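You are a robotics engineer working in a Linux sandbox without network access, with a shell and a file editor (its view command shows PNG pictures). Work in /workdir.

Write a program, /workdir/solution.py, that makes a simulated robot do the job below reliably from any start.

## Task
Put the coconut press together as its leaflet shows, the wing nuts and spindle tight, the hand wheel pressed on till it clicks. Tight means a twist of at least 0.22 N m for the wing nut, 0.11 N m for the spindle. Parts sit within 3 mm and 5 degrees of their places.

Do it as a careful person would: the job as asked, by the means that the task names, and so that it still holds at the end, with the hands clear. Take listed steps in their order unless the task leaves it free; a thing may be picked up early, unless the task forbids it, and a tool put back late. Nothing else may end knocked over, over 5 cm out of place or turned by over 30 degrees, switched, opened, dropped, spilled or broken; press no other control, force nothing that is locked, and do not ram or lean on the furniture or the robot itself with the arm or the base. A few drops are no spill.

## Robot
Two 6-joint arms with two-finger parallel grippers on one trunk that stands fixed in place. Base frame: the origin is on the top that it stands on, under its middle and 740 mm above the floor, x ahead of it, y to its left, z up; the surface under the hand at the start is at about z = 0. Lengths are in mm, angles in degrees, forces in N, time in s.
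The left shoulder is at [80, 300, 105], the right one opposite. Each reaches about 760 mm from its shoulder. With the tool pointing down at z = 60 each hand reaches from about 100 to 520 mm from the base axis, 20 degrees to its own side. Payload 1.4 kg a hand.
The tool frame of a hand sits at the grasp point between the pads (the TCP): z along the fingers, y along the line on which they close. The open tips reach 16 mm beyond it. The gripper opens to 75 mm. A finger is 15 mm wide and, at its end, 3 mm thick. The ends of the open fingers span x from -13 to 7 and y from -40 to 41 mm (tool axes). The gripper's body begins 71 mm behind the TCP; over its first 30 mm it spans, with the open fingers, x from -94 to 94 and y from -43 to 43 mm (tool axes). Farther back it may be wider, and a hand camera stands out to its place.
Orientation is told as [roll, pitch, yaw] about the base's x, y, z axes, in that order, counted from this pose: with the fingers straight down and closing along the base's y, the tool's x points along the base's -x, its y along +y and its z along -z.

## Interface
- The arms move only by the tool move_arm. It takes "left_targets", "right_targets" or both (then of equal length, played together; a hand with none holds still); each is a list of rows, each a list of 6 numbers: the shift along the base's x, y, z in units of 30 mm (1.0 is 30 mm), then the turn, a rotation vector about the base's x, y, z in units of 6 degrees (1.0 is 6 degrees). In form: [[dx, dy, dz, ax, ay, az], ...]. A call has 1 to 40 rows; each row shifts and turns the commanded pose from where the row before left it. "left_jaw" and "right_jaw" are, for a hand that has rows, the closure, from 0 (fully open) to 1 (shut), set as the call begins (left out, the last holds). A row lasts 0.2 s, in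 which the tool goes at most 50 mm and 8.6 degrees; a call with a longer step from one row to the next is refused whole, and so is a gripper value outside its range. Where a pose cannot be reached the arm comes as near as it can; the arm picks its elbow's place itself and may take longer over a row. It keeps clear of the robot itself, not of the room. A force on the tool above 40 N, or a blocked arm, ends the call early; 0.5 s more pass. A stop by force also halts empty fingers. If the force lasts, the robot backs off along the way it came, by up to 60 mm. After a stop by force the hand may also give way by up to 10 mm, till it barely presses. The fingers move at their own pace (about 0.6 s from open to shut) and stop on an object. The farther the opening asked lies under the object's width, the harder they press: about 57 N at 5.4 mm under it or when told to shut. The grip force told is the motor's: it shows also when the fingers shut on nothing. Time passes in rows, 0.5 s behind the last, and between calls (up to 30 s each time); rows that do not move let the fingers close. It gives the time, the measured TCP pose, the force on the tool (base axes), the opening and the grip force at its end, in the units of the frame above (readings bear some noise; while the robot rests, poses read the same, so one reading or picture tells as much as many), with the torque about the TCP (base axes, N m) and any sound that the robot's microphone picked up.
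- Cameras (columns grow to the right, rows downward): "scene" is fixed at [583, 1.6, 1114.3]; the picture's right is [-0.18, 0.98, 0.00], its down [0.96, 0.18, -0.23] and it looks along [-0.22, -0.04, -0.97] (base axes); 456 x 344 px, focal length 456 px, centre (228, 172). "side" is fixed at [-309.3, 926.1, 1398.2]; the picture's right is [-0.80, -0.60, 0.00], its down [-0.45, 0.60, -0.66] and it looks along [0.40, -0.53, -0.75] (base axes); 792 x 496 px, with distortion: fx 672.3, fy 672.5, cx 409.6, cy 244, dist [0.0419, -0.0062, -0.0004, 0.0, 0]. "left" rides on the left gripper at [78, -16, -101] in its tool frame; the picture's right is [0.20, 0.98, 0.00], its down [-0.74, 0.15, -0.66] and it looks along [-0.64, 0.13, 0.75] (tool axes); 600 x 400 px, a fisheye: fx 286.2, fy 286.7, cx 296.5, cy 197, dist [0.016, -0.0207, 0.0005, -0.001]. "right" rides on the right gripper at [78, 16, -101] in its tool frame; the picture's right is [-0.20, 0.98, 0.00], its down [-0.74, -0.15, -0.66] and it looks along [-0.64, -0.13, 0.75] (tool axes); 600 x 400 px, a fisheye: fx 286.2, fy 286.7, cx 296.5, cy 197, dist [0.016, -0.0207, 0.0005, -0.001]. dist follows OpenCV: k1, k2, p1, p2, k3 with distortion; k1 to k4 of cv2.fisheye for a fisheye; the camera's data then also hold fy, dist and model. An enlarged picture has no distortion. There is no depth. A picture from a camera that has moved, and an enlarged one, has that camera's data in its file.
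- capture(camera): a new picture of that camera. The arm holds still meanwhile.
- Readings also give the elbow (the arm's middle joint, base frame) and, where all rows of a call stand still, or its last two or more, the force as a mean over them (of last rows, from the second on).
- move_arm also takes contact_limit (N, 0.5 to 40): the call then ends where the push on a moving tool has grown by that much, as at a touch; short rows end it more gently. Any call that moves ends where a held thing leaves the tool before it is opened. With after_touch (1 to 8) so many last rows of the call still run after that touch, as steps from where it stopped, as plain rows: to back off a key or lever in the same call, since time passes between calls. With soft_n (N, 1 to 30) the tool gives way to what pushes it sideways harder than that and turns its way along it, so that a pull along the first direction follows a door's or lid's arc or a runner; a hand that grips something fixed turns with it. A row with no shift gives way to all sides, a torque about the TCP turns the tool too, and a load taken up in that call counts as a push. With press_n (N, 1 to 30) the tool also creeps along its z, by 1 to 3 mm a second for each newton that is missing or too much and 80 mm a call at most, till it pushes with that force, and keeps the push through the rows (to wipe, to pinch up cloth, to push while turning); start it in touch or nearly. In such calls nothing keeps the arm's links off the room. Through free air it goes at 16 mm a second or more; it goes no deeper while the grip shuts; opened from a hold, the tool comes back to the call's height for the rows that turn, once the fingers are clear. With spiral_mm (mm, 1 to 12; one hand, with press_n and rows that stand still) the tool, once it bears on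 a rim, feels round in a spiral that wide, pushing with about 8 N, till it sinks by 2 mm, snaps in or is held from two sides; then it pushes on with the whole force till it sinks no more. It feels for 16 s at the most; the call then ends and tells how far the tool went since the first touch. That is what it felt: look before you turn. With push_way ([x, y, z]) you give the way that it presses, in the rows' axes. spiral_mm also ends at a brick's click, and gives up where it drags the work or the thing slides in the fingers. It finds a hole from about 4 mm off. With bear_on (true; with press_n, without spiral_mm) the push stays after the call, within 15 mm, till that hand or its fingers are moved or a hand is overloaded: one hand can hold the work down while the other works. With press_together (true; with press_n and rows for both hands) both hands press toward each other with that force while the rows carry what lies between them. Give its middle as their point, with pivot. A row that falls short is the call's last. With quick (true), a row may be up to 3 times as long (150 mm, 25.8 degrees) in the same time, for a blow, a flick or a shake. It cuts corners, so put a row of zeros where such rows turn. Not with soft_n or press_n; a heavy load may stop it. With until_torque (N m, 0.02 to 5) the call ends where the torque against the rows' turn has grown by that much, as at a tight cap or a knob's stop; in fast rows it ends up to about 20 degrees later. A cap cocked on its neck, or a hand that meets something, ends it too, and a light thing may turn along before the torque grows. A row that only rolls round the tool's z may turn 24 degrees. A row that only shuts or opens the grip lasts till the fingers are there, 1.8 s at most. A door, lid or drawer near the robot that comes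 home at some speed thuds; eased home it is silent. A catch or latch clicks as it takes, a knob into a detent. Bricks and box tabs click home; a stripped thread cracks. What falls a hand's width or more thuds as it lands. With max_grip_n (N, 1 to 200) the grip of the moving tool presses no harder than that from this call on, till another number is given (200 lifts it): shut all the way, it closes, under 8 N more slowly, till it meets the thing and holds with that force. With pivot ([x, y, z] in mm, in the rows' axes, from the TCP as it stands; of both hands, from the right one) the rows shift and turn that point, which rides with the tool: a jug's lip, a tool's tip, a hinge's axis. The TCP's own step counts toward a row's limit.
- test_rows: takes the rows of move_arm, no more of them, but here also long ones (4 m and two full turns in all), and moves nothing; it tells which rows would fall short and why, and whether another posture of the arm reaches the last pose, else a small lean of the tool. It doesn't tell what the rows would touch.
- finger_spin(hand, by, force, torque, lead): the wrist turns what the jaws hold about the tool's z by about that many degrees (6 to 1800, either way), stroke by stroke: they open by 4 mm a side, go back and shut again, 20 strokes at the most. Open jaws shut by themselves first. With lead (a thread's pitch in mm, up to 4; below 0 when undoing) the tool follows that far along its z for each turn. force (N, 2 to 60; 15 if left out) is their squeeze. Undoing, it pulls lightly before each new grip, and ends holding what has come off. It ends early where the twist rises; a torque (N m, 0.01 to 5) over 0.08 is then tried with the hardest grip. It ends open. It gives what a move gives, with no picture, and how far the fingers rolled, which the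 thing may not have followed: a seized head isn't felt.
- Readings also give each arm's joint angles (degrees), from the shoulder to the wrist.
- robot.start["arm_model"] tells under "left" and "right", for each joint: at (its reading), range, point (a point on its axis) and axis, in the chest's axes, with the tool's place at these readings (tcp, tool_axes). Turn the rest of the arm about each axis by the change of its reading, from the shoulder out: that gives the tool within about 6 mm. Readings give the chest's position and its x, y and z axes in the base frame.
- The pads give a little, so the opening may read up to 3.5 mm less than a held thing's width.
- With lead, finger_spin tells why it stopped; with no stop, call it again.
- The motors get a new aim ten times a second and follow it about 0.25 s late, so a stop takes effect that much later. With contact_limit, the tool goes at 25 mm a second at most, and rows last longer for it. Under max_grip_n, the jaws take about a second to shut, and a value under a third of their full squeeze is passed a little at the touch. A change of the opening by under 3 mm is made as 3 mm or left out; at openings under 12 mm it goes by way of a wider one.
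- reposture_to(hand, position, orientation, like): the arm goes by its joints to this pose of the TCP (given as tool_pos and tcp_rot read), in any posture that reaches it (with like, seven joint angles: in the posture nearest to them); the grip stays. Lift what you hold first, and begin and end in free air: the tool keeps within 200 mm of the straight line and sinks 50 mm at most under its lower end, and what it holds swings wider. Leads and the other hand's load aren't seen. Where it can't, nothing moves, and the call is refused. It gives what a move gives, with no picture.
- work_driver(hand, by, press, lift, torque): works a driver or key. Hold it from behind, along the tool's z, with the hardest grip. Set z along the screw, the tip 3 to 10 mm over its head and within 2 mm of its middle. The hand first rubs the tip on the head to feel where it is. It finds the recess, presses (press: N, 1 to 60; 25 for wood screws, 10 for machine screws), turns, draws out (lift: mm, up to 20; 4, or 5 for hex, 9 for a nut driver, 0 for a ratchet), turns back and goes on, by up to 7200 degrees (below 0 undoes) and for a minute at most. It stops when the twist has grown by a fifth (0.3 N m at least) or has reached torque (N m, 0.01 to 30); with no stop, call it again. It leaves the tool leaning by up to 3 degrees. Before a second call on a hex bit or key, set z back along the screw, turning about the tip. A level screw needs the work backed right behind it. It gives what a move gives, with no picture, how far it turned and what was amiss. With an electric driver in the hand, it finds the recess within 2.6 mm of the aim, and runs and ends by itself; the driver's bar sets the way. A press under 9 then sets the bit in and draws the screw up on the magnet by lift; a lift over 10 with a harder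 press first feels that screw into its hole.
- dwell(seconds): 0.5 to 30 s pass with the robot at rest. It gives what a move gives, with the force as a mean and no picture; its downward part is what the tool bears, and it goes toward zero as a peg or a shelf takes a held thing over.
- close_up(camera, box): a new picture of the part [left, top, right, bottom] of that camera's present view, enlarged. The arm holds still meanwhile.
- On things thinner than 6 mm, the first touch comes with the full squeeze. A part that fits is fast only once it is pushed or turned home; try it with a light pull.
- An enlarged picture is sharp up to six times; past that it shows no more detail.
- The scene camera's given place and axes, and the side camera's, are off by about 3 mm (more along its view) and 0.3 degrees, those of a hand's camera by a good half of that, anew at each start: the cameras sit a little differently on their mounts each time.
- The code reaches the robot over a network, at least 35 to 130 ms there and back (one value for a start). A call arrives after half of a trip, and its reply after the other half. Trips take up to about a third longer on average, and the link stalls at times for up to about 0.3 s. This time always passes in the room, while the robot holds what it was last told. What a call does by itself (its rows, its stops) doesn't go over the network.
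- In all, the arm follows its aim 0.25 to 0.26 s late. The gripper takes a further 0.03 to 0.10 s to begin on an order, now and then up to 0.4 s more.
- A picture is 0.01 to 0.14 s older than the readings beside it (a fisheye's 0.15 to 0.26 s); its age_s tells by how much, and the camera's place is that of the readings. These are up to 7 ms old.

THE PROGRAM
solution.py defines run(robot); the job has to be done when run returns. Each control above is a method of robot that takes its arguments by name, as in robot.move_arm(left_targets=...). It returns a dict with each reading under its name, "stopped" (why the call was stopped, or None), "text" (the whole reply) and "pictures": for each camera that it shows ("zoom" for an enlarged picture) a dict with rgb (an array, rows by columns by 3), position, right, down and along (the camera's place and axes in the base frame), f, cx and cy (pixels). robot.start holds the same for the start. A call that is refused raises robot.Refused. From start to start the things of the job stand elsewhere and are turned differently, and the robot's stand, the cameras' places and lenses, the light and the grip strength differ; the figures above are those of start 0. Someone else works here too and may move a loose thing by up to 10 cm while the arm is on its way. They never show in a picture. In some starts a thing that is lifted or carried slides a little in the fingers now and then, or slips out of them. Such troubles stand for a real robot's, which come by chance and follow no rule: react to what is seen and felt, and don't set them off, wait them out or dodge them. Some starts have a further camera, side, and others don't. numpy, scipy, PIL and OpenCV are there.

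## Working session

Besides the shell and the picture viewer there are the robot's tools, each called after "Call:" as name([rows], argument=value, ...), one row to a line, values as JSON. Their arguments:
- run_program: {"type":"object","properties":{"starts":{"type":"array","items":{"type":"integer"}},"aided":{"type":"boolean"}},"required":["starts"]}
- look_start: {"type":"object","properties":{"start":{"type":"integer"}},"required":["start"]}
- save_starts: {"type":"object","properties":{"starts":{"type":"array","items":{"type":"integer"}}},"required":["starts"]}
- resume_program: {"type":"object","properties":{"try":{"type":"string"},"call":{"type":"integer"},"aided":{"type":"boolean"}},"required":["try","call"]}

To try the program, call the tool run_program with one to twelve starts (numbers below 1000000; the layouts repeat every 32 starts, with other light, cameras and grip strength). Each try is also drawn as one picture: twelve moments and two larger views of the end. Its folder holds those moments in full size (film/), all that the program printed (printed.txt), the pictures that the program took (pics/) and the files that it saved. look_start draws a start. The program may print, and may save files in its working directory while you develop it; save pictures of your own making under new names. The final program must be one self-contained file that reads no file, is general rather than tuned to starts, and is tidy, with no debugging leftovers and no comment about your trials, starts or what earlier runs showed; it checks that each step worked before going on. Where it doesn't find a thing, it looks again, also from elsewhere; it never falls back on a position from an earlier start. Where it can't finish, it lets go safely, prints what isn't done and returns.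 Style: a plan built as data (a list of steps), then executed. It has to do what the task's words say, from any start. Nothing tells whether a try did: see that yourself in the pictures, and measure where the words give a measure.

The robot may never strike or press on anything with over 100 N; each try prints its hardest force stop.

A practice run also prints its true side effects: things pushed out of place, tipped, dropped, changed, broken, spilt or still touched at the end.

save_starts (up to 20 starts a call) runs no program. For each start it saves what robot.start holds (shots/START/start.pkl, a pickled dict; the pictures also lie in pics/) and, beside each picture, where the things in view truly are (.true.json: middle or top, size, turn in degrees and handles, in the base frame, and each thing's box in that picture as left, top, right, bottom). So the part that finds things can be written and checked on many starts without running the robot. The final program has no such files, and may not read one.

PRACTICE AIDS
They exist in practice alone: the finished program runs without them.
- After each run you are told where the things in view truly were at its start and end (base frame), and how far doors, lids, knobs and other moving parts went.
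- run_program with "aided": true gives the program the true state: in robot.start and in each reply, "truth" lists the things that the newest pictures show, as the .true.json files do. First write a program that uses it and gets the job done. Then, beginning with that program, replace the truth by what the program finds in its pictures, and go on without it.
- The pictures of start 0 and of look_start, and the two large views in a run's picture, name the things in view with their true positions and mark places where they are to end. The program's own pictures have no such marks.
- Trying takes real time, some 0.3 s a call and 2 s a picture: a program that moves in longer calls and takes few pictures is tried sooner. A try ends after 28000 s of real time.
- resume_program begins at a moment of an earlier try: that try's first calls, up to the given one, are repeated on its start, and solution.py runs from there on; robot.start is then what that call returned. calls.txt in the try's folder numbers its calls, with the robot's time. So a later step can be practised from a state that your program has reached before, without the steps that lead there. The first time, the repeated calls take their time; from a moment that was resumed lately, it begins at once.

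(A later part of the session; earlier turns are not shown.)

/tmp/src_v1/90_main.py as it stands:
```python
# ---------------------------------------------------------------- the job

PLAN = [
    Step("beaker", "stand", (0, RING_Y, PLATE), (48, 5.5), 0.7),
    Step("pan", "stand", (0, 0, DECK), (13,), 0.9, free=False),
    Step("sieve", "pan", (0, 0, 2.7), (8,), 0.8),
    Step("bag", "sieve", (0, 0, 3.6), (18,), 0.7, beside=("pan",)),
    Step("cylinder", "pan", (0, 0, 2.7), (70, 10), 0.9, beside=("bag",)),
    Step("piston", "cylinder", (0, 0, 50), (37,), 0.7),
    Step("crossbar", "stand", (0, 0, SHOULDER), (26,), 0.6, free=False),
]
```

```bash
cd /workdir && cat src/90_main.py src/85_skills.py
```

```text
# ---------------------------------------------------------------- the job

PLAN = [
    Step("beaker", "stand", flat(0, RING_Y, z=PLATE), (44, 6), 0.7),
    Step("pan", "stand", flat(0, 0, z=DECK), (12,), 0.8, free=False),
    Step("sieve", "pan", flat(0, 0, z=4.2), (8,), 0.8),
    Step("bag", "sieve", flat(0, 0, z=4.7), (16,), 0.7, 0.3, beside=("pan",)),
    Step("cylinder", "pan", flat(0, 0, z=4.1), (70, 9), 0.8, 0.5, beside=("bag",)),
    Step("piston", "cylinder", flat(0, 0, z=51), (37,), 0.7, 0.6),
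    Step("crossbar", "stand", flat(0, 0, z=SHOULDER), (26,), 0.6, free=False),
    Step("first nut", "stand", flat(POST_X, 0, z=SHOULDER + 12), (14,), 0.5, finish="screw", thread=(1.5, 6, 0.22)),
    Step("second nut", "stand", flat(-POST_X, 0, z=SHOULDER + 12), (14,), 0.5, finish="screw", thread=(1.5, 6, 0.22)),
    Step("spindle", "crossbar", flat(0, 0, z=0.6), (21.5,), 0.6, finish="screw", thread=(5, 4, 0.11)),
    Step("wheel", "spindle", flat(0, 0, z=63.7), (11,), 0.6, finish="press_on"),
]


class Job(Fitter):
    ATTEMPTS = 7

    def get_ready(self):
        for _ in range(3):
            try:
                self.begin()
                return True
            except MISHAPS as trouble:
                print(f"looking round: {trouble}")
                trace("TROUBLE", "begin", trouble, where=True)
        return False

    def attempt(self, step):
        thing = self.world[step.part]
        self.take_stock()
        if not thing.known:
            self.search()
        if not thing.known:
            self.suppose_seated(step)
            raise Trouble(f"the {thing.name} is not on the table")
        if not self.seated(step):
            self.take_to_seat(step)
            if not self.seated(step):
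                raise Trouble(f"the {thing.name} does not sit right")
        if step.pitch:
            self.tighten(step)

    def do(self, step):
        """Carry out a step, trying again after trouble; true if it is done."""
        for arm in self.arms:
            arm.heard = ""
        for count in range(self.ATTEMPTS):
            try:
                if count:
                    self.recover(step)
                self.attempt(step)
                return True
            except MISHAPS as trouble:
                print(f"{step.part}: {trouble}")
                trace("TROUBLE", step.part, trouble, where=True)
        return False

    def stand_down(self, step):
        """Leave the hands empty and clear of the work."""
        for arm in self.arms:
            actions = [lambda: arm.held and self.unload(arm, step)] * 2
            for action in (*actions, lambda: arm.held or self.let_go(arm), lambda: self.park(arm)):
                try:
                    action()
                except MISHAPS as trouble:
                    print(f"{arm.name} arm: {trouble}")


def run(robot):
    job, left = Job(robot), list(PLAN)
    if job.get_ready():
        while left and job.do(left[0]):
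            left.pop(0)
    job.stand_down((left or PLAN)[0])
    print("Not done: " + ", ".join(step.part for step in left) if left else "The press is put together.")
# ---------------------------------------------------------------- picking and placing

class Step:
    """A part and its seat, a frame on a support (None: the table); free: its turn about the vertical is free.

    gates: the heights above the seat at which the part has to pass something closely;
    slack: how exactly it has to be aimed there; leeway: how far it may be set toward the middle of the stand;
    finish: the Worker's method that ends the step; beside: other parts that show where the seat is;
    thread: its pitch, its turns and the twist that is tight.
    """

    def __init__(self, part, support, seat, gates, slack, leeway=0.0, free=True, finish="set_down", beside=(),
                 thread=(0, 0, 0)):
        self.part, self.support, self.offset, self.gates = part, support, seat, gates
        self.slack, self.leeway, self.free, self.finish, self.beside = slack, leeway, free, finish, beside
        self.pitch, self.turns, self.torque = thread

    def tolerance(self, thing):
        lean = np.clip(100 / thing.shape.radius, 1, 2)
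        turn = 8 if self.free else np.degrees(self.slack / thing.shape.radius) + 0.2
        return np.array([self.slack, self.slack, 2.5, lean, lean, turn])


Choice = collections.namedtuple("Choice", "merit arm grip width opening way")


class Planner(Scout):
    """Chooses arm and grip for a step."""

    def seat(self, step):
        if not step.support:
            return step.offset
        seat = self.world[step.support].pose() @ step.offset
        inward = (self.world["stand"].pose() - seat)[:3, 3] * [1, 1, 0]
        return shifted(seat, unit(inward) * min(np.linalg.norm(inward), step.leeway))

    def table_merits(self, arm, thing, poses, which=slice(None)):
        """Merits of grips on a thing that lies at each of the poses: (pose, grip, like turn of the part)."""
        grips = grips_of(thing)
        tools = poses[:, None, None] @ alike(thing.kind) @ grips.frames[which, None]
        room = Room(self.world, arm, (thing,), [(thing.shape, poses[0])] if len(poses) == 1 else [], True)
        merits, level = np.full(tools.shape[:3], -1.0), np.abs(tools[..., 2, 1]) < 0.14
        gaps = np.broadcast_to(grips.openings[which, None], merits.shape)
        merits[level] = room.merits(tools[level], gaps[level], (0, 22, 55))
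        return merits

    def seat_merits(self, arm, step):
        """Merits of each grip (rows) for each way (columns) in which the part may be turned at its seat."""
        thing, seat, top = self.world[step.part], self.seat(step), max(step.gates)
        grips, ways = grips_of(thing), turns(15) if step.free else alike(thing.kind)
        room = Room(self.world, arm, (thing,), [] if step.free else [(thing.shape, seat)], True)
        lifts = (top - 5, top + 22) if step.pitch else (0, top / 2 + 6, top + 22)
        merits = room.merits(seat @ ways @ grips.frames[:, None], grips.openings[:, None], lifts)
        if step.pitch:
            merits = np.min([np.roll(merits, k, 1) for k in range(4)], axis=0)
        return merits, ways

    def best(self, arm, thing, pick, place, ways, which=slice(None)):
        """The best choice from the merits of picking (grip, like turn) and of placing (grip, way)."""
        grips, a, b = grips_of(thing), pick.max(1), place.max(1)
        merit = np.where(np.minimum(a, b) > 0, np.minimum(a, b) + 0.2 * (a + b) - grips.costs[which] + 1.5, 0)
        g = merit.argmax()
        like = alike(thing.kind)[pick[g].argmax()]
        return Choice(merit[g], arm, like @ grips.frames[which][g], grips.widths[which][g], grips.openings[which][g],
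                      ways[place[g].argmax()] @ inv(like))

    def choose(self, step):
        thing = self.world[step.part]
        return max((self.best(arm, thing, self.table_merits(arm, thing, thing.pose()[None])[0],
                              *self.seat_merits(arm, step)) for arm in self.arms), key=lambda choice: choice.merit)

    def free_places(self, thing, count):
        """Poses at random in which the thing would lie on bare table, well clear of all else."""
        world, rest = self.world, thing.kind.rests[0]
        cells = AREA[(ndimage.distance_transform_edt(world.top) * CELL > 45) & (world.bare > 0)]
        cells = cells[np.min([np.linalg.norm(cells - arm.base[:2], axis=1) for arm in self.arms], axis=0) < 470]
        cells = cells[self.random.integers(len(cells), size=40 * count)]
        poses = frame(np.c_[cells, np.zeros(len(cells))], spin(2, self.random.uniform(0, 360, len(cells)))) @ rest
        skin = thing.shape.skin[::len(thing.shape.skin) // 60 + 1]
        balls = placed(poses, np.c_[skin, np.zeros(len(skin))])
        bare = ndimage.map_coordinates(world.bare, np.moveaxis(balls[..., :2] - AREA[0, 0], -1, 0) / CELL, order=0)
        clear = Room(world, self.arms[0], (thing,)).apart(balls[..., :3].reshape(-1, 3)).reshape(len(poses), -1)
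        poses = poses[(clear.min(1) > 22) & bare.all(1)][:count]
        if not len(poses):
            raise Trouble("no free place on the table")
        return poses

    def onward(self, step, poses):
        """For each pose on the table, the merit of the best grip that takes the part from there to its seat."""
        thing, best = self.world[step.part], np.zeros(len(poses))
        for arm in self.arms:
            place = self.seat_merits(arm, step)[0]
            which = leading(thing, place)
            merits = np.minimum(self.table_merits(arm, thing, poses, which).max(2), place[which].max(1))
            best = np.maximum(best, (merits - 0.5 * grips_of(thing).costs[which]).max(1, initial=0))
        return best

    def relay(self, step):
        """The choice that best takes the part to a better place on the table, and the step to that place."""
        thing, found = self.world[step.part], []
        poses = self.free_places(thing, 250)
        onward = self.onward(step, poses)
        order = np.argsort(-onward)[:60]
        for arm in self.arms:
            pick = self.table_merits(arm, thing, thing.pose()[None])[0]
            which = leading(thing, pick)
            for k, place in zip(order, self.table_merits(arm, thing, poses[order], which)) if which else ():
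                choice = self.best(arm, thing, pick[which], place, alike(thing.kind), which)
                found.append((choice._replace(merit=choice.merit and choice.merit + onward[k] - 1.3), poses[k]))
        choice, pose = max(found, key=lambda entry: entry[0].merit, default=(Choice(0, *[None] * 5), None))
        return choice, Step(step.part, None, pose, (0,), 4, free=False)


def leading(thing, merits):
    """The numbers of the best few grips."""
    return [g for g in np.argsort(grips_of(thing).costs - merits.max(1) + 9 * (merits.max(1) <= 0))[:10]
            if merits[g].max() > 0]


class Worker(Planner):
    IN_HAND = [3, 1, 3, 3, 5, 3]

    def hover(self, thing, tool):
        """The lift of the tool at which its fingertips are well above the thing."""
        return apply(thing.pose(), thing.shape.corners)[:, 2].max() - tool[2, 3] + 42

    def pick(self, thing, choice):
        world, arm = self.world, choice.arm
        tool = lambda lift: shifted(thing.pose() @ choice.grip, lift * Z)
        high, arm.opening = self.hover(thing, tool(0)), choice.opening
        arm.barred.append(tool(0))
        self.go(arm, tool(high), gap=arm.opening)
        missing, lay = self.missing(), thing.local
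        world.orient(arm)
        if self.missing() != missing or not (world.look_at if thing.parent else world.confirm)(arm.camera, thing) \
                or thing.local is not lay:
            raise Trouble(f"things are not as they were at the {thing.name}")
        if not (Room(world, arm, (thing,)).spare(joints_for(tool(0), arm.base), arm.opening) > 0.4
                and arm.reaches(arm.line(tool(-1)))):
            raise Trouble(f"the hand cannot get to the {thing.name} this way")
        arm.glide(arm.line(tool(high - 20)), pace=10)
        if world.look_at(arm.camera, thing) == 0:
            raise Trouble(f"the {thing.name} is not where it was")
        arm.settle(tool(high - 20), PAD, [3, 3, 6, 3, 3, 3], 3)
        arm.glide(arm.line(tool(0)), pace=10)
        world.look_at(arm.camera, thing)
        if arm.settle(tool(0), PAD, [1.6, 1.6, 1.4, 2.5, 2.5, 3], 4)[1] > 2.2:
            raise Trouble(f"the fingers do not get round the {thing.name}")
        arm.jaws(0, rows=7, max_grip_n=grips_of(thing).force)
        trace("gripped", thing.name, arm.gap, arm.squeeze)
        if not choice.width - 4.5 < arm.gap < choice.width + 4:
            raise Trouble(f"the fingers did not get the {thing.name}")
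        arm.held = thing
        arm.drag.carry(min(thing.shape.radius / 350, 0.2))
        thing.hang_on(arm, [0.8, 1.2, 0.8, 1.5, 1.5, 1.5], self.IN_HAND)
        self.rise(arm, 35)
        self.check_hold(arm)
        arm.barred.pop()

    def check_hold(self, arm):
        thing = arm.held
        self.world.belief.loosen(thing.name, [0.1, 0.05, 0.1, 0.1, 0.2, 0.1])
        if not self.world.look_at(arm.camera, thing):
            raise Trouble(f"the {thing.name} is not in the hand as it was")
        trace("hold", thing.name, arm.gap, arm.squeeze, self.world.belief[thing.name])

    def measure(self, arm, step):
        """Look at the held part and at its seat with every camera that can see them."""
        world, thing = self.world, arm.held
        self.check_hold(arm)
        if step.support:
            around = [world[name] for name in (step.support, *step.beside)]
            points = np.vstack([apply(T, thing.shape.corners * [1.25, 1.25, 1]) for T in (thing.pose(), self.seat(step))])
            world.look(arm.camera, around, points)
            for camera in world.fixed:
                world.look(camera, [*around, thing], points)
            trace("relative", thing.name, (inv(self.seat(step)) @ thing.pose())[:3, 3], lean_of(thing.pose()), "sd", np.sqrt(np.diag(thing.seen_from(world[step.support])[1])))

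    def height(self, step):
        return self.world[step.part].pose()[2, 3] - self.seat(step)[2, 3]

    def misfit(self, step):
        """How far the part is from its seat, or from its thread, in multiples of what will do."""
        thing = self.world[step.part]
        T = inv(self.seat(step)) @ thing.pose()
        turn = 0 if step.free else wrap(yaw_of(T), 360 / thing.kind.fold)
        return max(np.hypot(*T[:2, 3]) / 2.2, (T[2, 3] - step.turns * step.pitch) / 2.4, -T[2, 3] / 4,
                   lean_of(T) / 4, abs(turn) / 4)

    def clicked(self):
        return any(sound in arm.heard for arm in self.arms for sound in ("snap", "click"))

    def seated(self, step):
        return self.clicked() if step.finish == "press_on" else self.misfit(step) < 1

    def align(self, arm, step, tool, gate, fine=1.0):
        """Hold the part just over a gate, exactly in line with its seat."""
        thing = arm.held
        arm.glide(arm.line(tool(gate + 4)), pace=8, free=gate == step.gates[0])
        for _ in range(3):
            self.measure(arm, step)
            foot = (inv(arm.pose()) @ thing.pose())[:3, 3]
            if not arm.settle(tool(gate + 4), foot, fine * step.tolerance(thing))[0]:
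                break

    def bring(self, arm, step, way):
        """Carry the held part over its seat; gives the tool's frame for each height of the part above it."""
        thing = arm.held
        tool = lambda lift: shifted(self.seat(step) @ way @ inv(thing.pose()) @ arm.pose(), lift * Z)
        self.go(arm, tool(step.gates[0] + 22))
        self.world.orient(arm)
        self.measure(arm, step)
        self.align(arm, step, tool, step.gates[0])
        return tool

    def lower(self, arm, step, tool):
        """Lower the held part through its gates."""
        thing = arm.held
        for gate in step.gates:
            for attempt in range(5):
                if attempt or gate != step.gates[0]:
                    self.align(arm, step, tool, gate)
                arm.glide(arm.line(tool(max(gate - 7 - 2 * attempt, -3))), pace=5, free=False)
                self.check_hold(arm)
                trace("gate", gate, self.height(step), arm.force, (inv(self.seat(step)) @ thing.pose())[:2, 3])
                if self.height(step) < gate - 3:
                    break
            else:
                raise Trouble(f"the {thing.name} does not go in")

    def set_down(self, arm, step, tool):
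        thing, world = arm.held, self.world
        if step.support:
            self.lower(arm, step, tool)
        goal = 0.0
        for _ in range(20):
            goal = max(self.height(step) - 12, -2.5) if goal > -2.5 else goal - self.height(step)
            arm.glide(arm.line(tool(goal)), pace=5, free=False, still=2)
            trace("down", goal, self.height(step), arm.force, (inv(self.seat(step)) @ thing.pose())[:2, 3])
            if self.height(step) > goal + 8 or (goal <= -2.5 and self.height(step) < 1.2):
                break
        self.measure(arm, step)
        if self.height(step) > 5:
            raise Trouble(f"the {thing.name} does not go down")
        if step.support and np.linalg.norm((thing.pose() - self.seat(step))[:2, 3]) > 1:
            self.align(arm, step, tool, -3, 0.7)
        self.release(arm, world["stand"] if step.support else None)
        seen = [world.look_at(camera, thing, [world[step.support]] if step.support else [])
                for camera in (arm.camera, *world.fixed)]
        trace("placed", thing.name, seen, (inv(self.seat(step)) @ thing.pose())[:3, 3], lean_of(thing.pose()), "in stand", (inv(world["stand"].pose()) @ thing.pose())[:3, 3])
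        if not any(seen):
            raise Trouble(f"the {thing.name} is not where it was put")

    def release(self, arm, parent):
        arm.held.hang_on(parent, [0.7, 0.7, 0.7, 0.7, 0.7, 1], [2, 2, 2, 2, 2, 2])
        arm.held = None
        self.let_go(arm)

    def let_go(self, arm):
        arm.jaws(arm.opening, rows=3)
        arm.drag.carry(0)
        self.rise(arm, 20)

    def carry_out(self, step, choice):
        trace("choose", step.part, step.support, choice.arm.name, choice.merit, choice.width, lean_of(DOWN @ choice.grip[:3, :3]), self.seat(step)[:3, 3])
        self.clear_for(choice.arm)
        self.pick(self.world[step.part], choice)
        getattr(self, step.finish)(choice.arm, step, self.bring(choice.arm, step, choice.way))

    def take_to_seat(self, step):
        """Take the part to its seat, by way of a better place on the table where no good grip does it at once."""
        choice = self.choose(step)
        for count in range(3):
            if choice.merit > (0 if count else 1.6):
                break
            first, relay = self.relay(step)
            if first.merit <= (choice.merit and choice.merit + 0.25):
                break
            self.carry_out(relay, first)
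            choice = self.choose(step)
        if choice.merit <= 0:
            for arm in self.arms:
                arm.barred.clear()
            raise Trouble(f"no grip takes the {step.part} to its seat")
        self.carry_out(step, choice)

    def lay_down(self, arm, step):
        """Put the held part on a free place on the table."""
        thing = arm.held
        poses, ways = self.free_places(thing, 150), alike(thing.kind)
        tools = poses[:, None] @ ways @ inv(thing.pose()) @ arm.pose()
        merits = Room(self.world, arm, alone=True).merits(tools, arm.opening, (0, 22, 55))
        worth = np.where(merits > 0, merits + self.onward(step, poses)[:, None] - np.abs(tools[..., 2, 1]), -9)
        k, way = np.unravel_index(worth.argmax(), worth.shape)
        aside = Step(step.part, None, poses[k], (0,), 4, free=False)
        self.rise(arm, 10)
        self.set_down(arm, aside, self.bring(arm, aside, ways[way]))

    def suppose_seated(self, step, yaw=0.0):
        self.world[step.part].put(step.offset @ flat(0, 0, yaw, step.turns * step.pitch), [1] * 6,
                                  self.world[step.support], [3, 3, 4, 4, 4, 30 if step.free else 5])

    def unload(self, arm, step):
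        """Be rid of the held part: let go of it at its seat or lay it down, if it is still in the hand."""
        world, thing = self.world, arm.held
        thing.play = 2.5 * np.array(self.IN_HAND)
        if not world.look_at(arm.camera, thing) and arm.gap < 6:
            arm.held, T = None, inv(self.seat(step)) @ thing.pose()
            if np.hypot(*T[:2, 3]) < 40:
                self.suppose_seated(step, yaw_of(T))
            else:
                world.lose(thing)
            self.let_go(arm)
        elif self.seated(step) or self.misfit(step) < 1:
            self.release(arm, world["stand"])
        else:
            self.lay_down(arm, step)

    def recover(self, step):
        """After trouble: get the hands empty and clear, and see where the part is."""
        thing = self.world[step.part]
        for arm in self.arms:
            if arm.held:
                self.unload(arm, step)
            elif Room(self.world, arm).clearance(joints_for(arm.pose(), arm.base)) < 12:
                self.let_go(arm)
        if thing.known and thing.parent:
            self.recheck(thing)
        if thing.known and thing.parent and self.height(step) < -5:
            self.world.lose(thing)
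        thing.sure = False
```

```bash
cd /workdir && cat src/60_world.py src/80_moves.py
```

```text
# ---------------------------------------------------------------- the things on the table, and looking at them

CELL = 4.0
AREA = np.stack(np.meshgrid(np.arange(-80, 800, CELL), np.arange(-800, 760, CELL), indexing="ij"), -1)
ARM_FOOT = Shape([(0, 0, [(0, 0, 0), (55, 0, 0), (55, 55, 0), (51, 85, 0), (51, 135, 0), (0, 150, 0)])],
                 [np.vstack([box((-34, 34), (-101, 101), (0, 46)), box((-24, 24), (-91, 91), (55,))])])
MAST = turned((0, 0, 0), (50, 0, 0), (50, 90, 0), (32, 100, 0), (32, 500, 0), (0, 500, 0))


class Survey:
    """A whole picture, read for where on the table each colour lies."""

    def __init__(self, view, eye, shapes, balls):
        self.view, self.eye, self.back = view, eye, inv(eye)
        self.open = np.ones(view.size[::-1], np.uint8)
        self._pixels, self._maps = {}, {}
        centres = apply(self.back, balls[:, :3])
        for centre, radius in zip(centres, balls[:, 3]):
            if np.linalg.norm(centre) > 1.6 * radius:
                across = unit(np.cross(centre, X))
                self.cover(centre + circle(radius + 1, 0, 10)[:, :2] @ [across, unit(np.cross(centre, across))])
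        for shape, pose in shapes:
            self.cover_shape(shape, pose)
        self.colours = view.colours()
        uv, inside = self.pixels(0)
        top = view.sample(self.colours, uv[inside & (view.sample(self.open, uv) > 0)][::5])
        self.top, self.bare = np.zeros((2, *AREA.shape[:2]), np.uint8)
        if len(top) > 100:
            self.colours[..., :3] -= np.median(top[(top[:, 0] < np.percentile(top[:, 0], 12) + 0.1), :3], axis=0)
            labels, _ = ndimage.label(ndimage.binary_opening(self.map("table", 0) > 0.6, iterations=3))
            self.bare[:] = (labels > 0) & (np.bincount(labels.ravel())[labels] > 400)
            cells = np.argwhere(self.bare)
            if len(cells):
                cv2.fillConvexPoly(self.top, cv2.convexHull(cells[:, ::-1].astype(np.int32)), 1)

    def cover(self, points):
        points = points[unit(points)[:, 2] > 0.2]
        if len(points) > 2:
            outline = self.view.project(points).clip(-4000, 4000).round().astype(np.int32)
            cv2.fillConvexPoly(self.open, cv2.convexHull(outline), 0)
            self._maps.clear()

    def cover_shape(self, shape, pose):
        for piece in shape.pieces:
            self.cover(apply(self.back @ pose, piece))

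    def pixels(self, z):
        if z not in self._pixels:
            points = apply(self.back, np.dstack([AREA, np.full(AREA.shape[:2], z)])).astype(np.float32)
            self._pixels[z] = self.view.project(points).astype(np.float32), self.view.shows(points, 1)
        return self._pixels[z]

    def map(self, colour, z):
        """For each cell at height z, how much it shows the colour (None: whether it is in sight)."""
        if (colour, z) not in self._maps:
            share = self.open.astype(np.float32)
            if colour:
                middle, spread = COLOURS[colour]
                like = np.exp(-(((self.colours - middle) / spread) ** 4).sum(2))
                share *= np.maximum(like, 0.8 * (colour in GLOSSY) * (self.view.rgb.min(2) > 225))
            uv, inside = self.pixels(z)
            self._maps[colour, z] = cv2.remap(share, uv, None, cv2.INTER_LINEAR) * inside
        return self._maps[colour, z]

    def mean(self, colour, points):
        """For each cell as the origin, the mean of the colour's map at the points."""
        total, (rows, columns) = np.zeros(AREA.shape[:2], np.float32), AREA.shape[:2]
        for i, j, k in np.round(points / [CELL, CELL, 8]).astype(int):
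            total[max(-i, 0):rows - max(i, 0), max(-j, 0):columns - max(j, 0)] += \
                self.map(colour, 8.0 * k)[max(i, 0):rows - max(-i, 0), max(j, 0):columns - max(-j, 0)]
        return total / len(points)

    def likely(self, kind, rest, count, within):
        """The places where the colours suit a part best: (score, x, y, yaw)."""
        period, best, yaws = kind.period(rest), 0, 0
        for yaw in np.arange(0, period, np.clip(900 / kind.shape.radius, 5, 22.5)) if period > 60 else [0]:
            T, score = flat(0, 0, yaw), self.top * within
            for colour, points in kind.marks(rest):
                points = apply(T, points)
                if colour == "table":
                    score = score * ((self.mean(colour, points) + 0.12) / (self.mean(None, points) + 0.2)) ** 2
                else:
                    score = score * self.mean(colour, points) / (0.6 * self.mean(None, points) + 0.4)
            best, yaws = np.maximum(best, score), np.where(score > best, yaw, yaws)
        best, found = cv2.GaussianBlur(best, (0, 0), 0.8), []
        for _ in range(count):
            at = np.unravel_index(best.argmax(), best.shape)
            found.append((best[at], *AREA[at], yaws[at]))
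            best[np.linalg.norm(AREA - AREA[at], axis=2) < max(0.6 * kind.shape.radius, 25)] = 0
        return found


class World:
    FLOOR = np.diag(np.square([0.12, 0.12, 0.2, 0.06, 0.06, 0.06]))

    def __init__(self, robot):
        self.robot, self.belief = robot, Belief()
        self.arms = [Arm(robot, name, self.belief) for name in ("left", "right")]
        self.arms[0].other, self.arms[1].other = self.arms[::-1]
        self.fixed = [Thing(self.belief, name).put(View(picture).pose, [3.5, 3.5, 5, 0.35, 0.35, 0.35])
                      for name, picture in robot.start["pictures"].items() if name in ("scene", "side")]
        self.lenses = {name: View(picture) for name, picture in robot.start["pictures"].items()}
        self.things = {name: Thing(self.belief, name, KINDS[name.split()[-1]]) for name in
                       ("stand", "leaflet", "pan", "crossbar", "piston", "sieve", "bag", "cylinder", "block",
                        "beaker", "wheel", "first nut", "second nut", "spindle")}
        self.fixtures = [(ARM_FOOT, flat(*arm.base[:2])) for arm in self.arms] + [(MAST, flat(0, 0))]
        self.top, self.bare, self.warm = np.zeros((3, *AREA.shape[:2]), np.uint8)
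        self.hope = np.ones(AREA.shape[:2])         # where a missing thing may be
        self.clutter, self.refuted, self.ghosts = [], [], {}
        self.met = {name: set() for name in self.lenses}

    def __getitem__(self, name):
        return self.things[name]

    def shapes(self, but=()):
        return self.fixtures + [(thing.shape, thing.pose()) for thing in self.things.values()
                                if thing.known and thing not in but]

    def obstacles(self, but=()):
        """The shapes, and also the clutter and the last places of lost things."""
        return self.shapes(but) + self.clutter + [ghost for thing, ghost in self.ghosts.items() if not thing.known]

    def screen(self, camera, but):
        back = inv(camera.pose())
        balls = placed(back, np.vstack([arm.bulk() for arm in self.arms]))
        balls = balls[np.linalg.norm(balls[:, :3], axis=1) > 1.5 * balls[:, 3]]
        balls[:, 3] = 1.2 * balls[:, 3] + 1
        return Screen([(shape, back @ pose) for shape, pose in self.shapes(but)], balls)

    def picture(self, camera, points=None):
        """A new picture: the whole view, or a close-up of the points. None if they are out of view."""
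        if points is None:
            return View(self.robot.capture(camera=camera.name)["pictures"][camera.name])
        lens, points = self.lenses[camera.name], apply(inv(camera.pose()), points)
        points = points[lens.shows(points, 0)]
        if len(points) < 2:
            return None
        uv = lens.project(points)
        shape = np.ones(2) if lens.fisheye else lens.size / lens.size.min()
        least = max(120 * lens.f[0] / np.linalg.norm(points.mean(0)), lens.size.min() / 6)
        half = np.minimum(max(least, *(1.15 * np.ptp(uv, axis=0) / shape)) * shape, lens.size) / 2
        if lens.fisheye and half[0] > 150:
            return self.picture(camera)
        middle = ((uv.min(0) + uv.max(0)) / 2).clip(half, lens.size - half)
        corners = np.r_[middle - half, middle + half].round().astype(int).tolist()
        return View(self.robot.close_up(camera=camera.name, box=corners)["pictures"]["zoom"])

    def fit(self, view, camera, thing, company=(), stirred=False):
        pose, spread = thing.seen_from(camera, stirred)
        members = [(other.shape, inv(thing.pose()) @ other.pose()) for other in (thing, *company)]
        fit = Fit(view, members, pose, self.screen(camera, (thing, *company)))
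        fit.search(spread)
        fit.refine(spread)
        return fit

    def learn(self, camera, thing, fit, loose=1.0):
        self.belief.learn(lambda: inv(camera.pose()) @ thing.pose(), thing.keys + camera.keys,
                          fit.pose, fit.H, fit.pull, self.FLOOR * loose ** 2)

    def survey(self, camera, view=None):
        return Survey(view or self.picture(camera), camera.pose(), self.shapes(),
                      np.vstack([arm.bulk() for arm in self.arms]))

    def stand_up(self, thing, rest, x, y, yaw, sigma):
        """Take a thing to lie on the table there."""
        turns_ = np.array([1, 1, 0, 0, 0, min(1.5, 50 / thing.shape.radius) * (thing.kind.period(rest) > 0)])
        thing.put(flat(x, y, yaw) @ rest, sigma * turns_ + [0, 0, 0.2, 0.05, 0.05, 0], play=4 * turns_)

    def examine(self, camera, kind, rest, x, y, yaw):
        """Look closely at a place where a part may lie; gives the best fit and its place, or None."""
        back, period, large = inv(camera.pose()), kind.period(rest), kind.shape.radius > 100
        corners = np.vstack([apply(flat(x, y, yaw + turn) @ rest, 1.1 * kind.shape.corners)
                             for turn in ((0, 180) if large else (0, 90, 180, 270))])
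        view = self.picture(camera, corners if kind.doubt < 100 else None)
        if view is None:
            return None
        angles = np.add.outer(np.arange(0, period, 90), np.arange(-12, 13, 3)) if large else np.arange(0, period or 1, 7.5)
        poses = [back @ flat(x, y, yaw + angle) @ rest for angle in angles.ravel()]
        steps = np.linspace(-kind.doubt, kind.doubt, max(15 if period else 25, int(kind.doubt / 2.5)))
        rough, found = Fit(view, [(kind.shape, frame())], poses[0], self.screen(camera, ())), []
        probe = Thing(self.belief, "probe", kind)
        for pose in rough.rank(poses, box(steps, steps, (0,)) @ back[:3, :3].T):
            T = camera.pose() @ pose @ inv(rest)
            if len(found) < 3 and all(abs(wrap(yaw_of(T) - place[3], period)) > 20 for _, place in found):
                place = (rest, T[0, 3], T[1, 3], yaw_of(T))
                self.stand_up(probe, *place, 2.5)
                found.append((self.fit(view, camera, probe), place))
        fit, place = max(found, key=lambda entry: entry[0].match * entry[0].count / (entry[0].count + 40), default=(0, 0))
        trace("examine", camera.name, [k for k in KINDS if KINDS[k] is kind][0], fit and fit.match, fit and fit.share, fit and fit.count, place and place[1:], fit=fit or None)
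        return (fit, place) if fit and fit.match > 0.55 and fit.share > (0.4 if large else 0.6) else None

    def adopt(self, camera, thing, fit, place):
        self.stand_up(thing, *place, 25)
        self.learn(camera, thing, fit)
        self.met[camera.name].add(thing)
        thing.sure = False

    def find(self, camera, things):
        """Search the camera's whole view for things whose place is not known."""
        survey, fixed = self.survey(camera), camera in self.fixed
        near = np.linalg.norm(AREA - camera.pose()[:2, 3], axis=2) < (2000 if fixed else 330)
        for thing in things:
            places = sorted(((score, k, *place) for k, rest in enumerate(thing.kind.rests)
                             for score, *place in survey.likely(thing.kind, rest, 3, near)), reverse=True)
            places = [place for place in places if place[0] > max(0.2, 0.6 * places[0][0]) and not any(
                fixed and kind is thing.kind and np.hypot(*(at - place[2:4])) < 30 for kind, at in self.refuted)]
            found = [(score, self.examine(camera, thing.kind, thing.kind.rests[k], *at)) for score, k, *at in places]
            merit, best = max(((score * best[0].match ** 2, best) for score, best in found if best),
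                              key=lambda entry: entry[0], default=(0, None))
            trace("find", camera.name, thing.name, merit, [place[0] for place in places])
            if merit > 0.17:
                self.adopt(camera, thing, *best)
                survey.cover_shape(thing.shape, thing.pose())
        seen = near * survey.map(None, 0)
        self.hope = np.minimum(self.hope, 1 - 0.7 * seen) if fixed else self.hope * (1 - 0.85 * seen)
        self.bare |= survey.bare * near
        if fixed:
            self.top |= survey.top
            if self["stand"].known:
                self.warm |= sum(survey.map(colour, 16.0) for colour in ("wood", "brass", "red")) > 0.4

    def note_clutter(self):
        """Take large wooden or painted things that are not of the job as mounds in the way."""
        for thing in self.things.values():
            if thing.known and thing.parent is None and thing.name != "leaflet":
                outside = thing.shape.distance(apply(inv(thing.pose()), np.insert(AREA, 2, 8, 2).reshape(-1, 3)))
                self.warm &= outside.reshape(self.warm.shape) > 16
        warm = ndimage.binary_closing(self.warm, iterations=3) & (self.bare == 0) & (self.top > 0)
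        labels, count = ndimage.label(ndimage.binary_opening(warm, iterations=3))
        self.clutter = []
        for k in range(1, count + 1):
            depth = ndimage.distance_transform_edt(ndimage.binary_fill_holes(labels == k)) * CELL
            if (depth > 0).sum() > 700 and depth.max() > 30:
                tiers = [(AREA[depth > inset], z) for inset, z in ((0, 0), (0, 30), (20, 90))]
                hull = [(x, y, z) for cells, z in tiers for x, y in cells[ConvexHull(cells).vertices]]
                self.clutter.append((Shape([], [hull]), frame()))
                trace("clutter", np.min(hull, 0), np.max(hull, 0))

    def lose(self, thing):
        """Forget a thing's place; it is likeliest to be near there."""
        at = apply(thing.pose(), thing.shape.centre)[:2]
        self.refuted.append((thing.kind, at))
        self.hope = np.maximum(self.hope, 0.1 + np.exp(-(np.linalg.norm(AREA - at, axis=2) / 130) ** 2))
        self.ghosts.pop(thing, None)
        if thing.sure and thing.parent is None:
            self.ghosts[thing] = (thing.shape, thing.pose())
        trace("lose", thing.name, at)
        thing.local = thing.parent = None

    def confirm(self, camera, thing):
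        """Check that a thing lies on the table as thought: true, false, or None if it cannot be told.

        If it does not, it gets the place near by where it is seen, or is lost.
        """
        match = self.look_at(camera, thing)
        if match is None:
            return None
        if match < 0.8:
            T, local, thing.local = thing.pose(), thing.local, None
            at = apply(T, thing.shape.centre * Z)[:2]
            found = [self.examine(camera, thing.kind, rest, *at, yaw_of(T)) for rest in thing.kind.rests]
            best, thing.local = max(filter(None, found), key=lambda entry: entry[0].match, default=None), local
            if best and best[0].match > match + 0.1:
                self.adopt(camera, thing, *best)
                return False
            if not match:
                self.lose(thing)
                for other in (camera, *self.fixed):
                    if not thing.known:
                        self.find(other, [thing])
                if not thing.known and thing.name == "stand":
                    thing.local = local
                return False
        thing.sure = True
        return True

    def recognise(self, view, camera, thing, loose=1.0):
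        """Measure a thing in a picture; gives how well it matches, zero if it is not there, None if it is hidden."""
        fit, (pose, spread) = self.fit(view, camera, thing), thing.seen_from(camera)
        if fit.count < 25:
            return None
        stirred = thing.play.any() and (fit.match < 0.85 or fit.surprise(pose, spread + self.FLOOR) > 25)
        if stirred:
            other = self.fit(view, camera, thing, stirred=True)
            fit = other if other.count >= 25 and other.match > fit.match - 0.02 else fit
        surprise = fit.surprise(pose, spread + self.FLOOR * loose ** 2)
        trace("look", camera.name, thing.name, fit.match, fit.count, between(pose, fit.pose), surprise, fit=fit)
        if fit.match < 0.5:
            return 0.0 if fit.share > 0.3 else None
        if stirred and surprise > 25:
            self.belief.loosen(thing.name, thing.play)
        self.learn(camera, thing, fit, loose)
        return fit.match

    def look(self, camera, things, points):
        """Measure things in one close-up of the points; gives for each what recognise gives."""
        view = self.picture(camera, points)
        return [view and self.recognise(view, camera, thing) for thing in things]

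    def look_at(self, camera, thing, others=()):
        """Measure a thing close up, after the others in the same picture."""
        return self.look(camera, [*others, thing], apply(thing.pose(), thing.shape.corners))[-1]

    def in_view(self, camera):
        """The things in a camera's view, apart from those in a hand, from the largest in it to the smallest."""
        lens, back, sizes = self.lenses[camera.name], inv(camera.pose()), []
        for thing in self.things.values():
            if thing.known and thing.name != "leaflet" and not isinstance(thing.parent, Arm):
                points = apply(back @ thing.pose(), thing.shape.corners)
                shown = lens.shows(points, 20).mean()
                sizes.append((shown * thing.shape.radius / np.linalg.norm(points.mean(0)), thing.name))
        return [self[name] for size, name in sorted(sizes, reverse=True) if size > 0.055]

    def orient(self, arm):
        """Learn where the hand truly is from all that its camera sees, and check on that; true if it worked."""
        view, things, doubted = self.picture(arm.camera), self.in_view(arm.camera), []
        if things and not arm.calibrated:
            fit = self.fit(view, arm.camera, things[0], things[1:7])
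            trace("orient", arm.name, fit.match, fit.count, between(things[0].seen_from(arm.camera)[0], fit.pose), fit=fit)
            if fit.match < 0.45 or fit.count < 100:
                return False
            self.learn(arm.camera, things[0], fit, 10)
        for rank, thing in enumerate(things):
            if rank < 4 or thing.parent is None:
                fit = self.fit(view, arm.camera, thing)
                trace("around", arm.name, thing.name, fit.match, fit.share, fit.count, between(thing.seen_from(arm.camera)[0], fit.pose), fit=fit)
                if fit.match > 0.55 and fit.count > 30:
                    self.learn(arm.camera, thing, fit, 2)
                if thing.parent is None and fit.share > 0.7 and (fit.match < 0.5 or not thing.sure):
                    doubted.append(thing)
        for thing in doubted if arm.calibrated else ():
            self.confirm(arm.camera, thing)
        return bool(things)

    def check_mount(self, arm):
        """Learn how the camera sits on the hand from the edges of the open fingers."""
        fingers = Thing(self.belief, arm.name + " fingers", Kind(make_fingers(), {})).put(frame(), [0.01] * 6, arm)
        pose, spread = fingers.seen_from(arm.camera)
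        fit = Fit(self.picture(arm.camera), [(fingers.shape, frame())], pose, Screen([], np.zeros((0, 4))))
        fit.search(spread)
        fit.refine(spread)
        trace("mount", arm.name, fit.match, fit.count, between(pose, fit.pose), fit=fit)
        if fit.match > 0.5:
            self.learn(arm.camera, fingers, fit, 3)
# ---------------------------------------------------------------- getting about, and finding things

class Scout:
    """Moves the arms through free air, and keeps the picture of the table up to date."""
    PARKINGS = ((45, 0), (0, 40), (70, 15), (20, -12))         # turns of the left and the right arm

    def __init__(self, robot):
        self.world, self.random = World(robot), np.random.default_rng(1)
        self.arms = self.world.arms

    def drive(self, arm, joints, last=None, **options):
        """Go round all that is in the way to true joint angles; last is the reading to end at."""
        route = Room(self.world, arm).route(joints, 20 if arm.calibrated else 40)
        path = [q - arm.bias for q in route]
        arm.glide(path if last is None else path[:-1] + [last], **options)

    def go(self, arm, goal, **options):
        self.drive(arm, joints_for(goal, arm.base), arm.readings_for(goal), **options)

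    def rise(self, arm, least):
        """Go straight up by least, and farther until the hand is clear, as far as the arm reaches."""
        lifts = np.arange(5.0, 125, 5)
        q = joints_for(shifted(arm.pose(), np.outer(lifts, Z)), arm.base)
        count = np.argmin(np.r_[arm.ease(q) > 1, False])
        if count:
            clear = Room(self.world, arm).clearance(q[:count])
            enough = (lifts[:count] >= least) & (clear > min(12, clear.max() - 2))
            arm.glide(arm.line(shifted(arm.pose(), lifts[enough.argmax() if enough.any() else count - 1] * Z)), pace=12)

    def park(self, arm, turn=None):
        turn = self.PARKINGS[0][self.arms.index(arm)] if turn is None else turn
        rest = REST + turn * np.eye(6)[0]
        if travel(arm.q + arm.bias, rest) > 60:
            self.drive(arm, rest, pace=46)

    def clear_for(self, arm):
        self.park(arm.other)

    def viewpoint(self, arm, target, distance, steep):
        """True joint angles from which the hand's camera sees the target past its fingers; None if there are none."""
        camera, room, count = inv(arm.pose()) @ arm.camera.pose(), Room(self.world, arm, alone=True), 3000
        turn, pitch, side = self.random.uniform((-180, -80, -35), (180, 30, 35), (count, 3)).T
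        R = spin(2, turn) @ spin(1, pitch) @ spin(0, side) @ DOWN
        sight = R @ unit(camera[:3, 2] - 0.25 * camera[:3, 1])
        eyes = target - distance * self.random.uniform(0.8, 1.3, (count, 1)) * sight
        q = joints_for(frame(eyes - R @ camera[:3, 3], R), arm.base)
        merit = -steep * sight[:, 2] - travel(q, arm.q) / 5000
        left = np.flatnonzero((arm.ease(q) > 8) & (sight[:, 2] < -0.4))
        left = left[np.argsort(-merit[left])][:200]
        for k in left[room.clearance(q[left]) > (30 if arm.calibrated else 55)] if len(left) else ():
            if not any(shape.hides(apply(back, [target - 60 * sight[k]]), apply(back, eyes[k]))[0]
                       for shape, back, _ in room.shapes):
                return q[k]
        return None

    def face(self, target, distance, steep=1.0, arms=None):
        """Turn the camera of the nearest hand that can on a point; gives that arm, or None."""
        for arm in arms or sorted(self.arms, key=lambda arm: np.linalg.norm(arm.base - target)):
            q = self.viewpoint(arm, target, distance, steep) if arms or arm.calibrated else None
            if q is not None:
                self.clear_for(arm)
                self.drive(arm, q, gap=OPENING)
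                return arm
        return None

    def calibrate(self, arm):
        """Learn the arm's errors from views of the things near it."""
        world, views = self.world, 0
        places = sorted((thing.pose()[:3, 3] for thing in world.things.values() if thing.known),
                        key=lambda p: np.linalg.norm(p - arm.base - [300, 0, -100]))
        for target in [(world["stand"].pose()[:3, 3] + places[0]) / 2, *places[:5]]:
            if views < 2 and self.face(target, 330, arms=[arm]) and world.orient(arm):
                arm.calibrated, views = True, views + 1
                trace("calibrated", arm.name, arm.bias)
        if not arm.calibrated:
            raise Trouble(f"the {arm.name} hand's camera recognises nothing")

    def missing(self):
        return [thing for thing in self.world.things.values() if not thing.known]

    def sweep(self):
        """Search the fixed cameras' views for what is missing, with the arms parked this way and that."""
        world = self.world
        for turns_ in self.PARKINGS:
            for arm, turn in zip(self.arms, turns_):
                self.park(arm, turn)
            for camera in world.fixed:
                world.find(camera, self.missing())
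                for thing in world.things.values():
                    if thing.known and thing not in world.met[camera.name] and world.look_at(camera, thing):
                        world.met[camera.name].add(thing)
            if not self.missing():
                break
        world.note_clutter()

    def explore(self):
        """Search with a hand's camera where a missing thing is likeliest to be; false if all has been searched."""
        world = self.world
        within = np.min([np.linalg.norm(AREA - arm.base[:2], axis=2) for arm in self.arms], axis=0) < 720
        hope = ndimage.gaussian_filter(world.hope * (world.top & ~world.warm) * within, 10)
        if hope.max() < 0.02:
            return False
        target = AREA[np.unravel_index(hope.argmax(), hope.shape)]
        world.hope[np.linalg.norm(AREA - target, axis=2) < 70] *= 0.3
        arm = self.face(np.r_[target, 0], 310)
        trace("explore", target, hope.max(), arm and arm.name, [thing.name for thing in self.missing()])
        if arm:
            world.orient(arm)
            world.find(arm.camera, self.missing())
        return True

    def recheck(self, thing):
        """Look at a thing from new sides; forget its place if it is not there."""
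        world, loose = self.world, thing.parent is None
        thing.sure = False
        for steep in (1.0, 0.0, -0.3):
            arm = self.face(apply(thing.pose(), thing.shape.centre), 250, steep)
            if arm:
                world.orient(arm)
                if loose and (not thing.known or thing.sure or world.confirm(arm.camera, thing) is not None):
                    return
                if not loose and (world.look_at(arm.camera, thing) or 0) > 0.65:
                    return
        world.lose(thing)

    def take_stock(self, looks=10):
        """See each loose thing with a hand's camera, and search for those that are missing."""
        for _ in range(looks):
            unsure = [thing for thing in self.world.things.values()
                      if thing.known and thing.parent is None and not thing.sure and thing.name != "leaflet"]
            if unsure:
                self.recheck(unsure[-1])
            elif not (self.missing() and self.explore()):
                break
        self.world.note_clutter()

    def search(self):
        """Search the whole table anew."""
        self.world.hope = np.maximum(self.world.hope, 0.3)
        self.sweep()
        self.take_stock(20)

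    def begin(self):
        """Find the things, and learn the errors of cameras and arms."""
        world = self.world
        for arm in self.arms:
            world.check_mount(arm)
        world.find(world.fixed[0], [world["stand"], world["leaflet"]])
        self.sweep()
        if not world["stand"].known:
            raise Trouble("the stand is not to be found")
        for arm in self.arms:
            self.calibrate(arm)
        self.take_stock(16)
```

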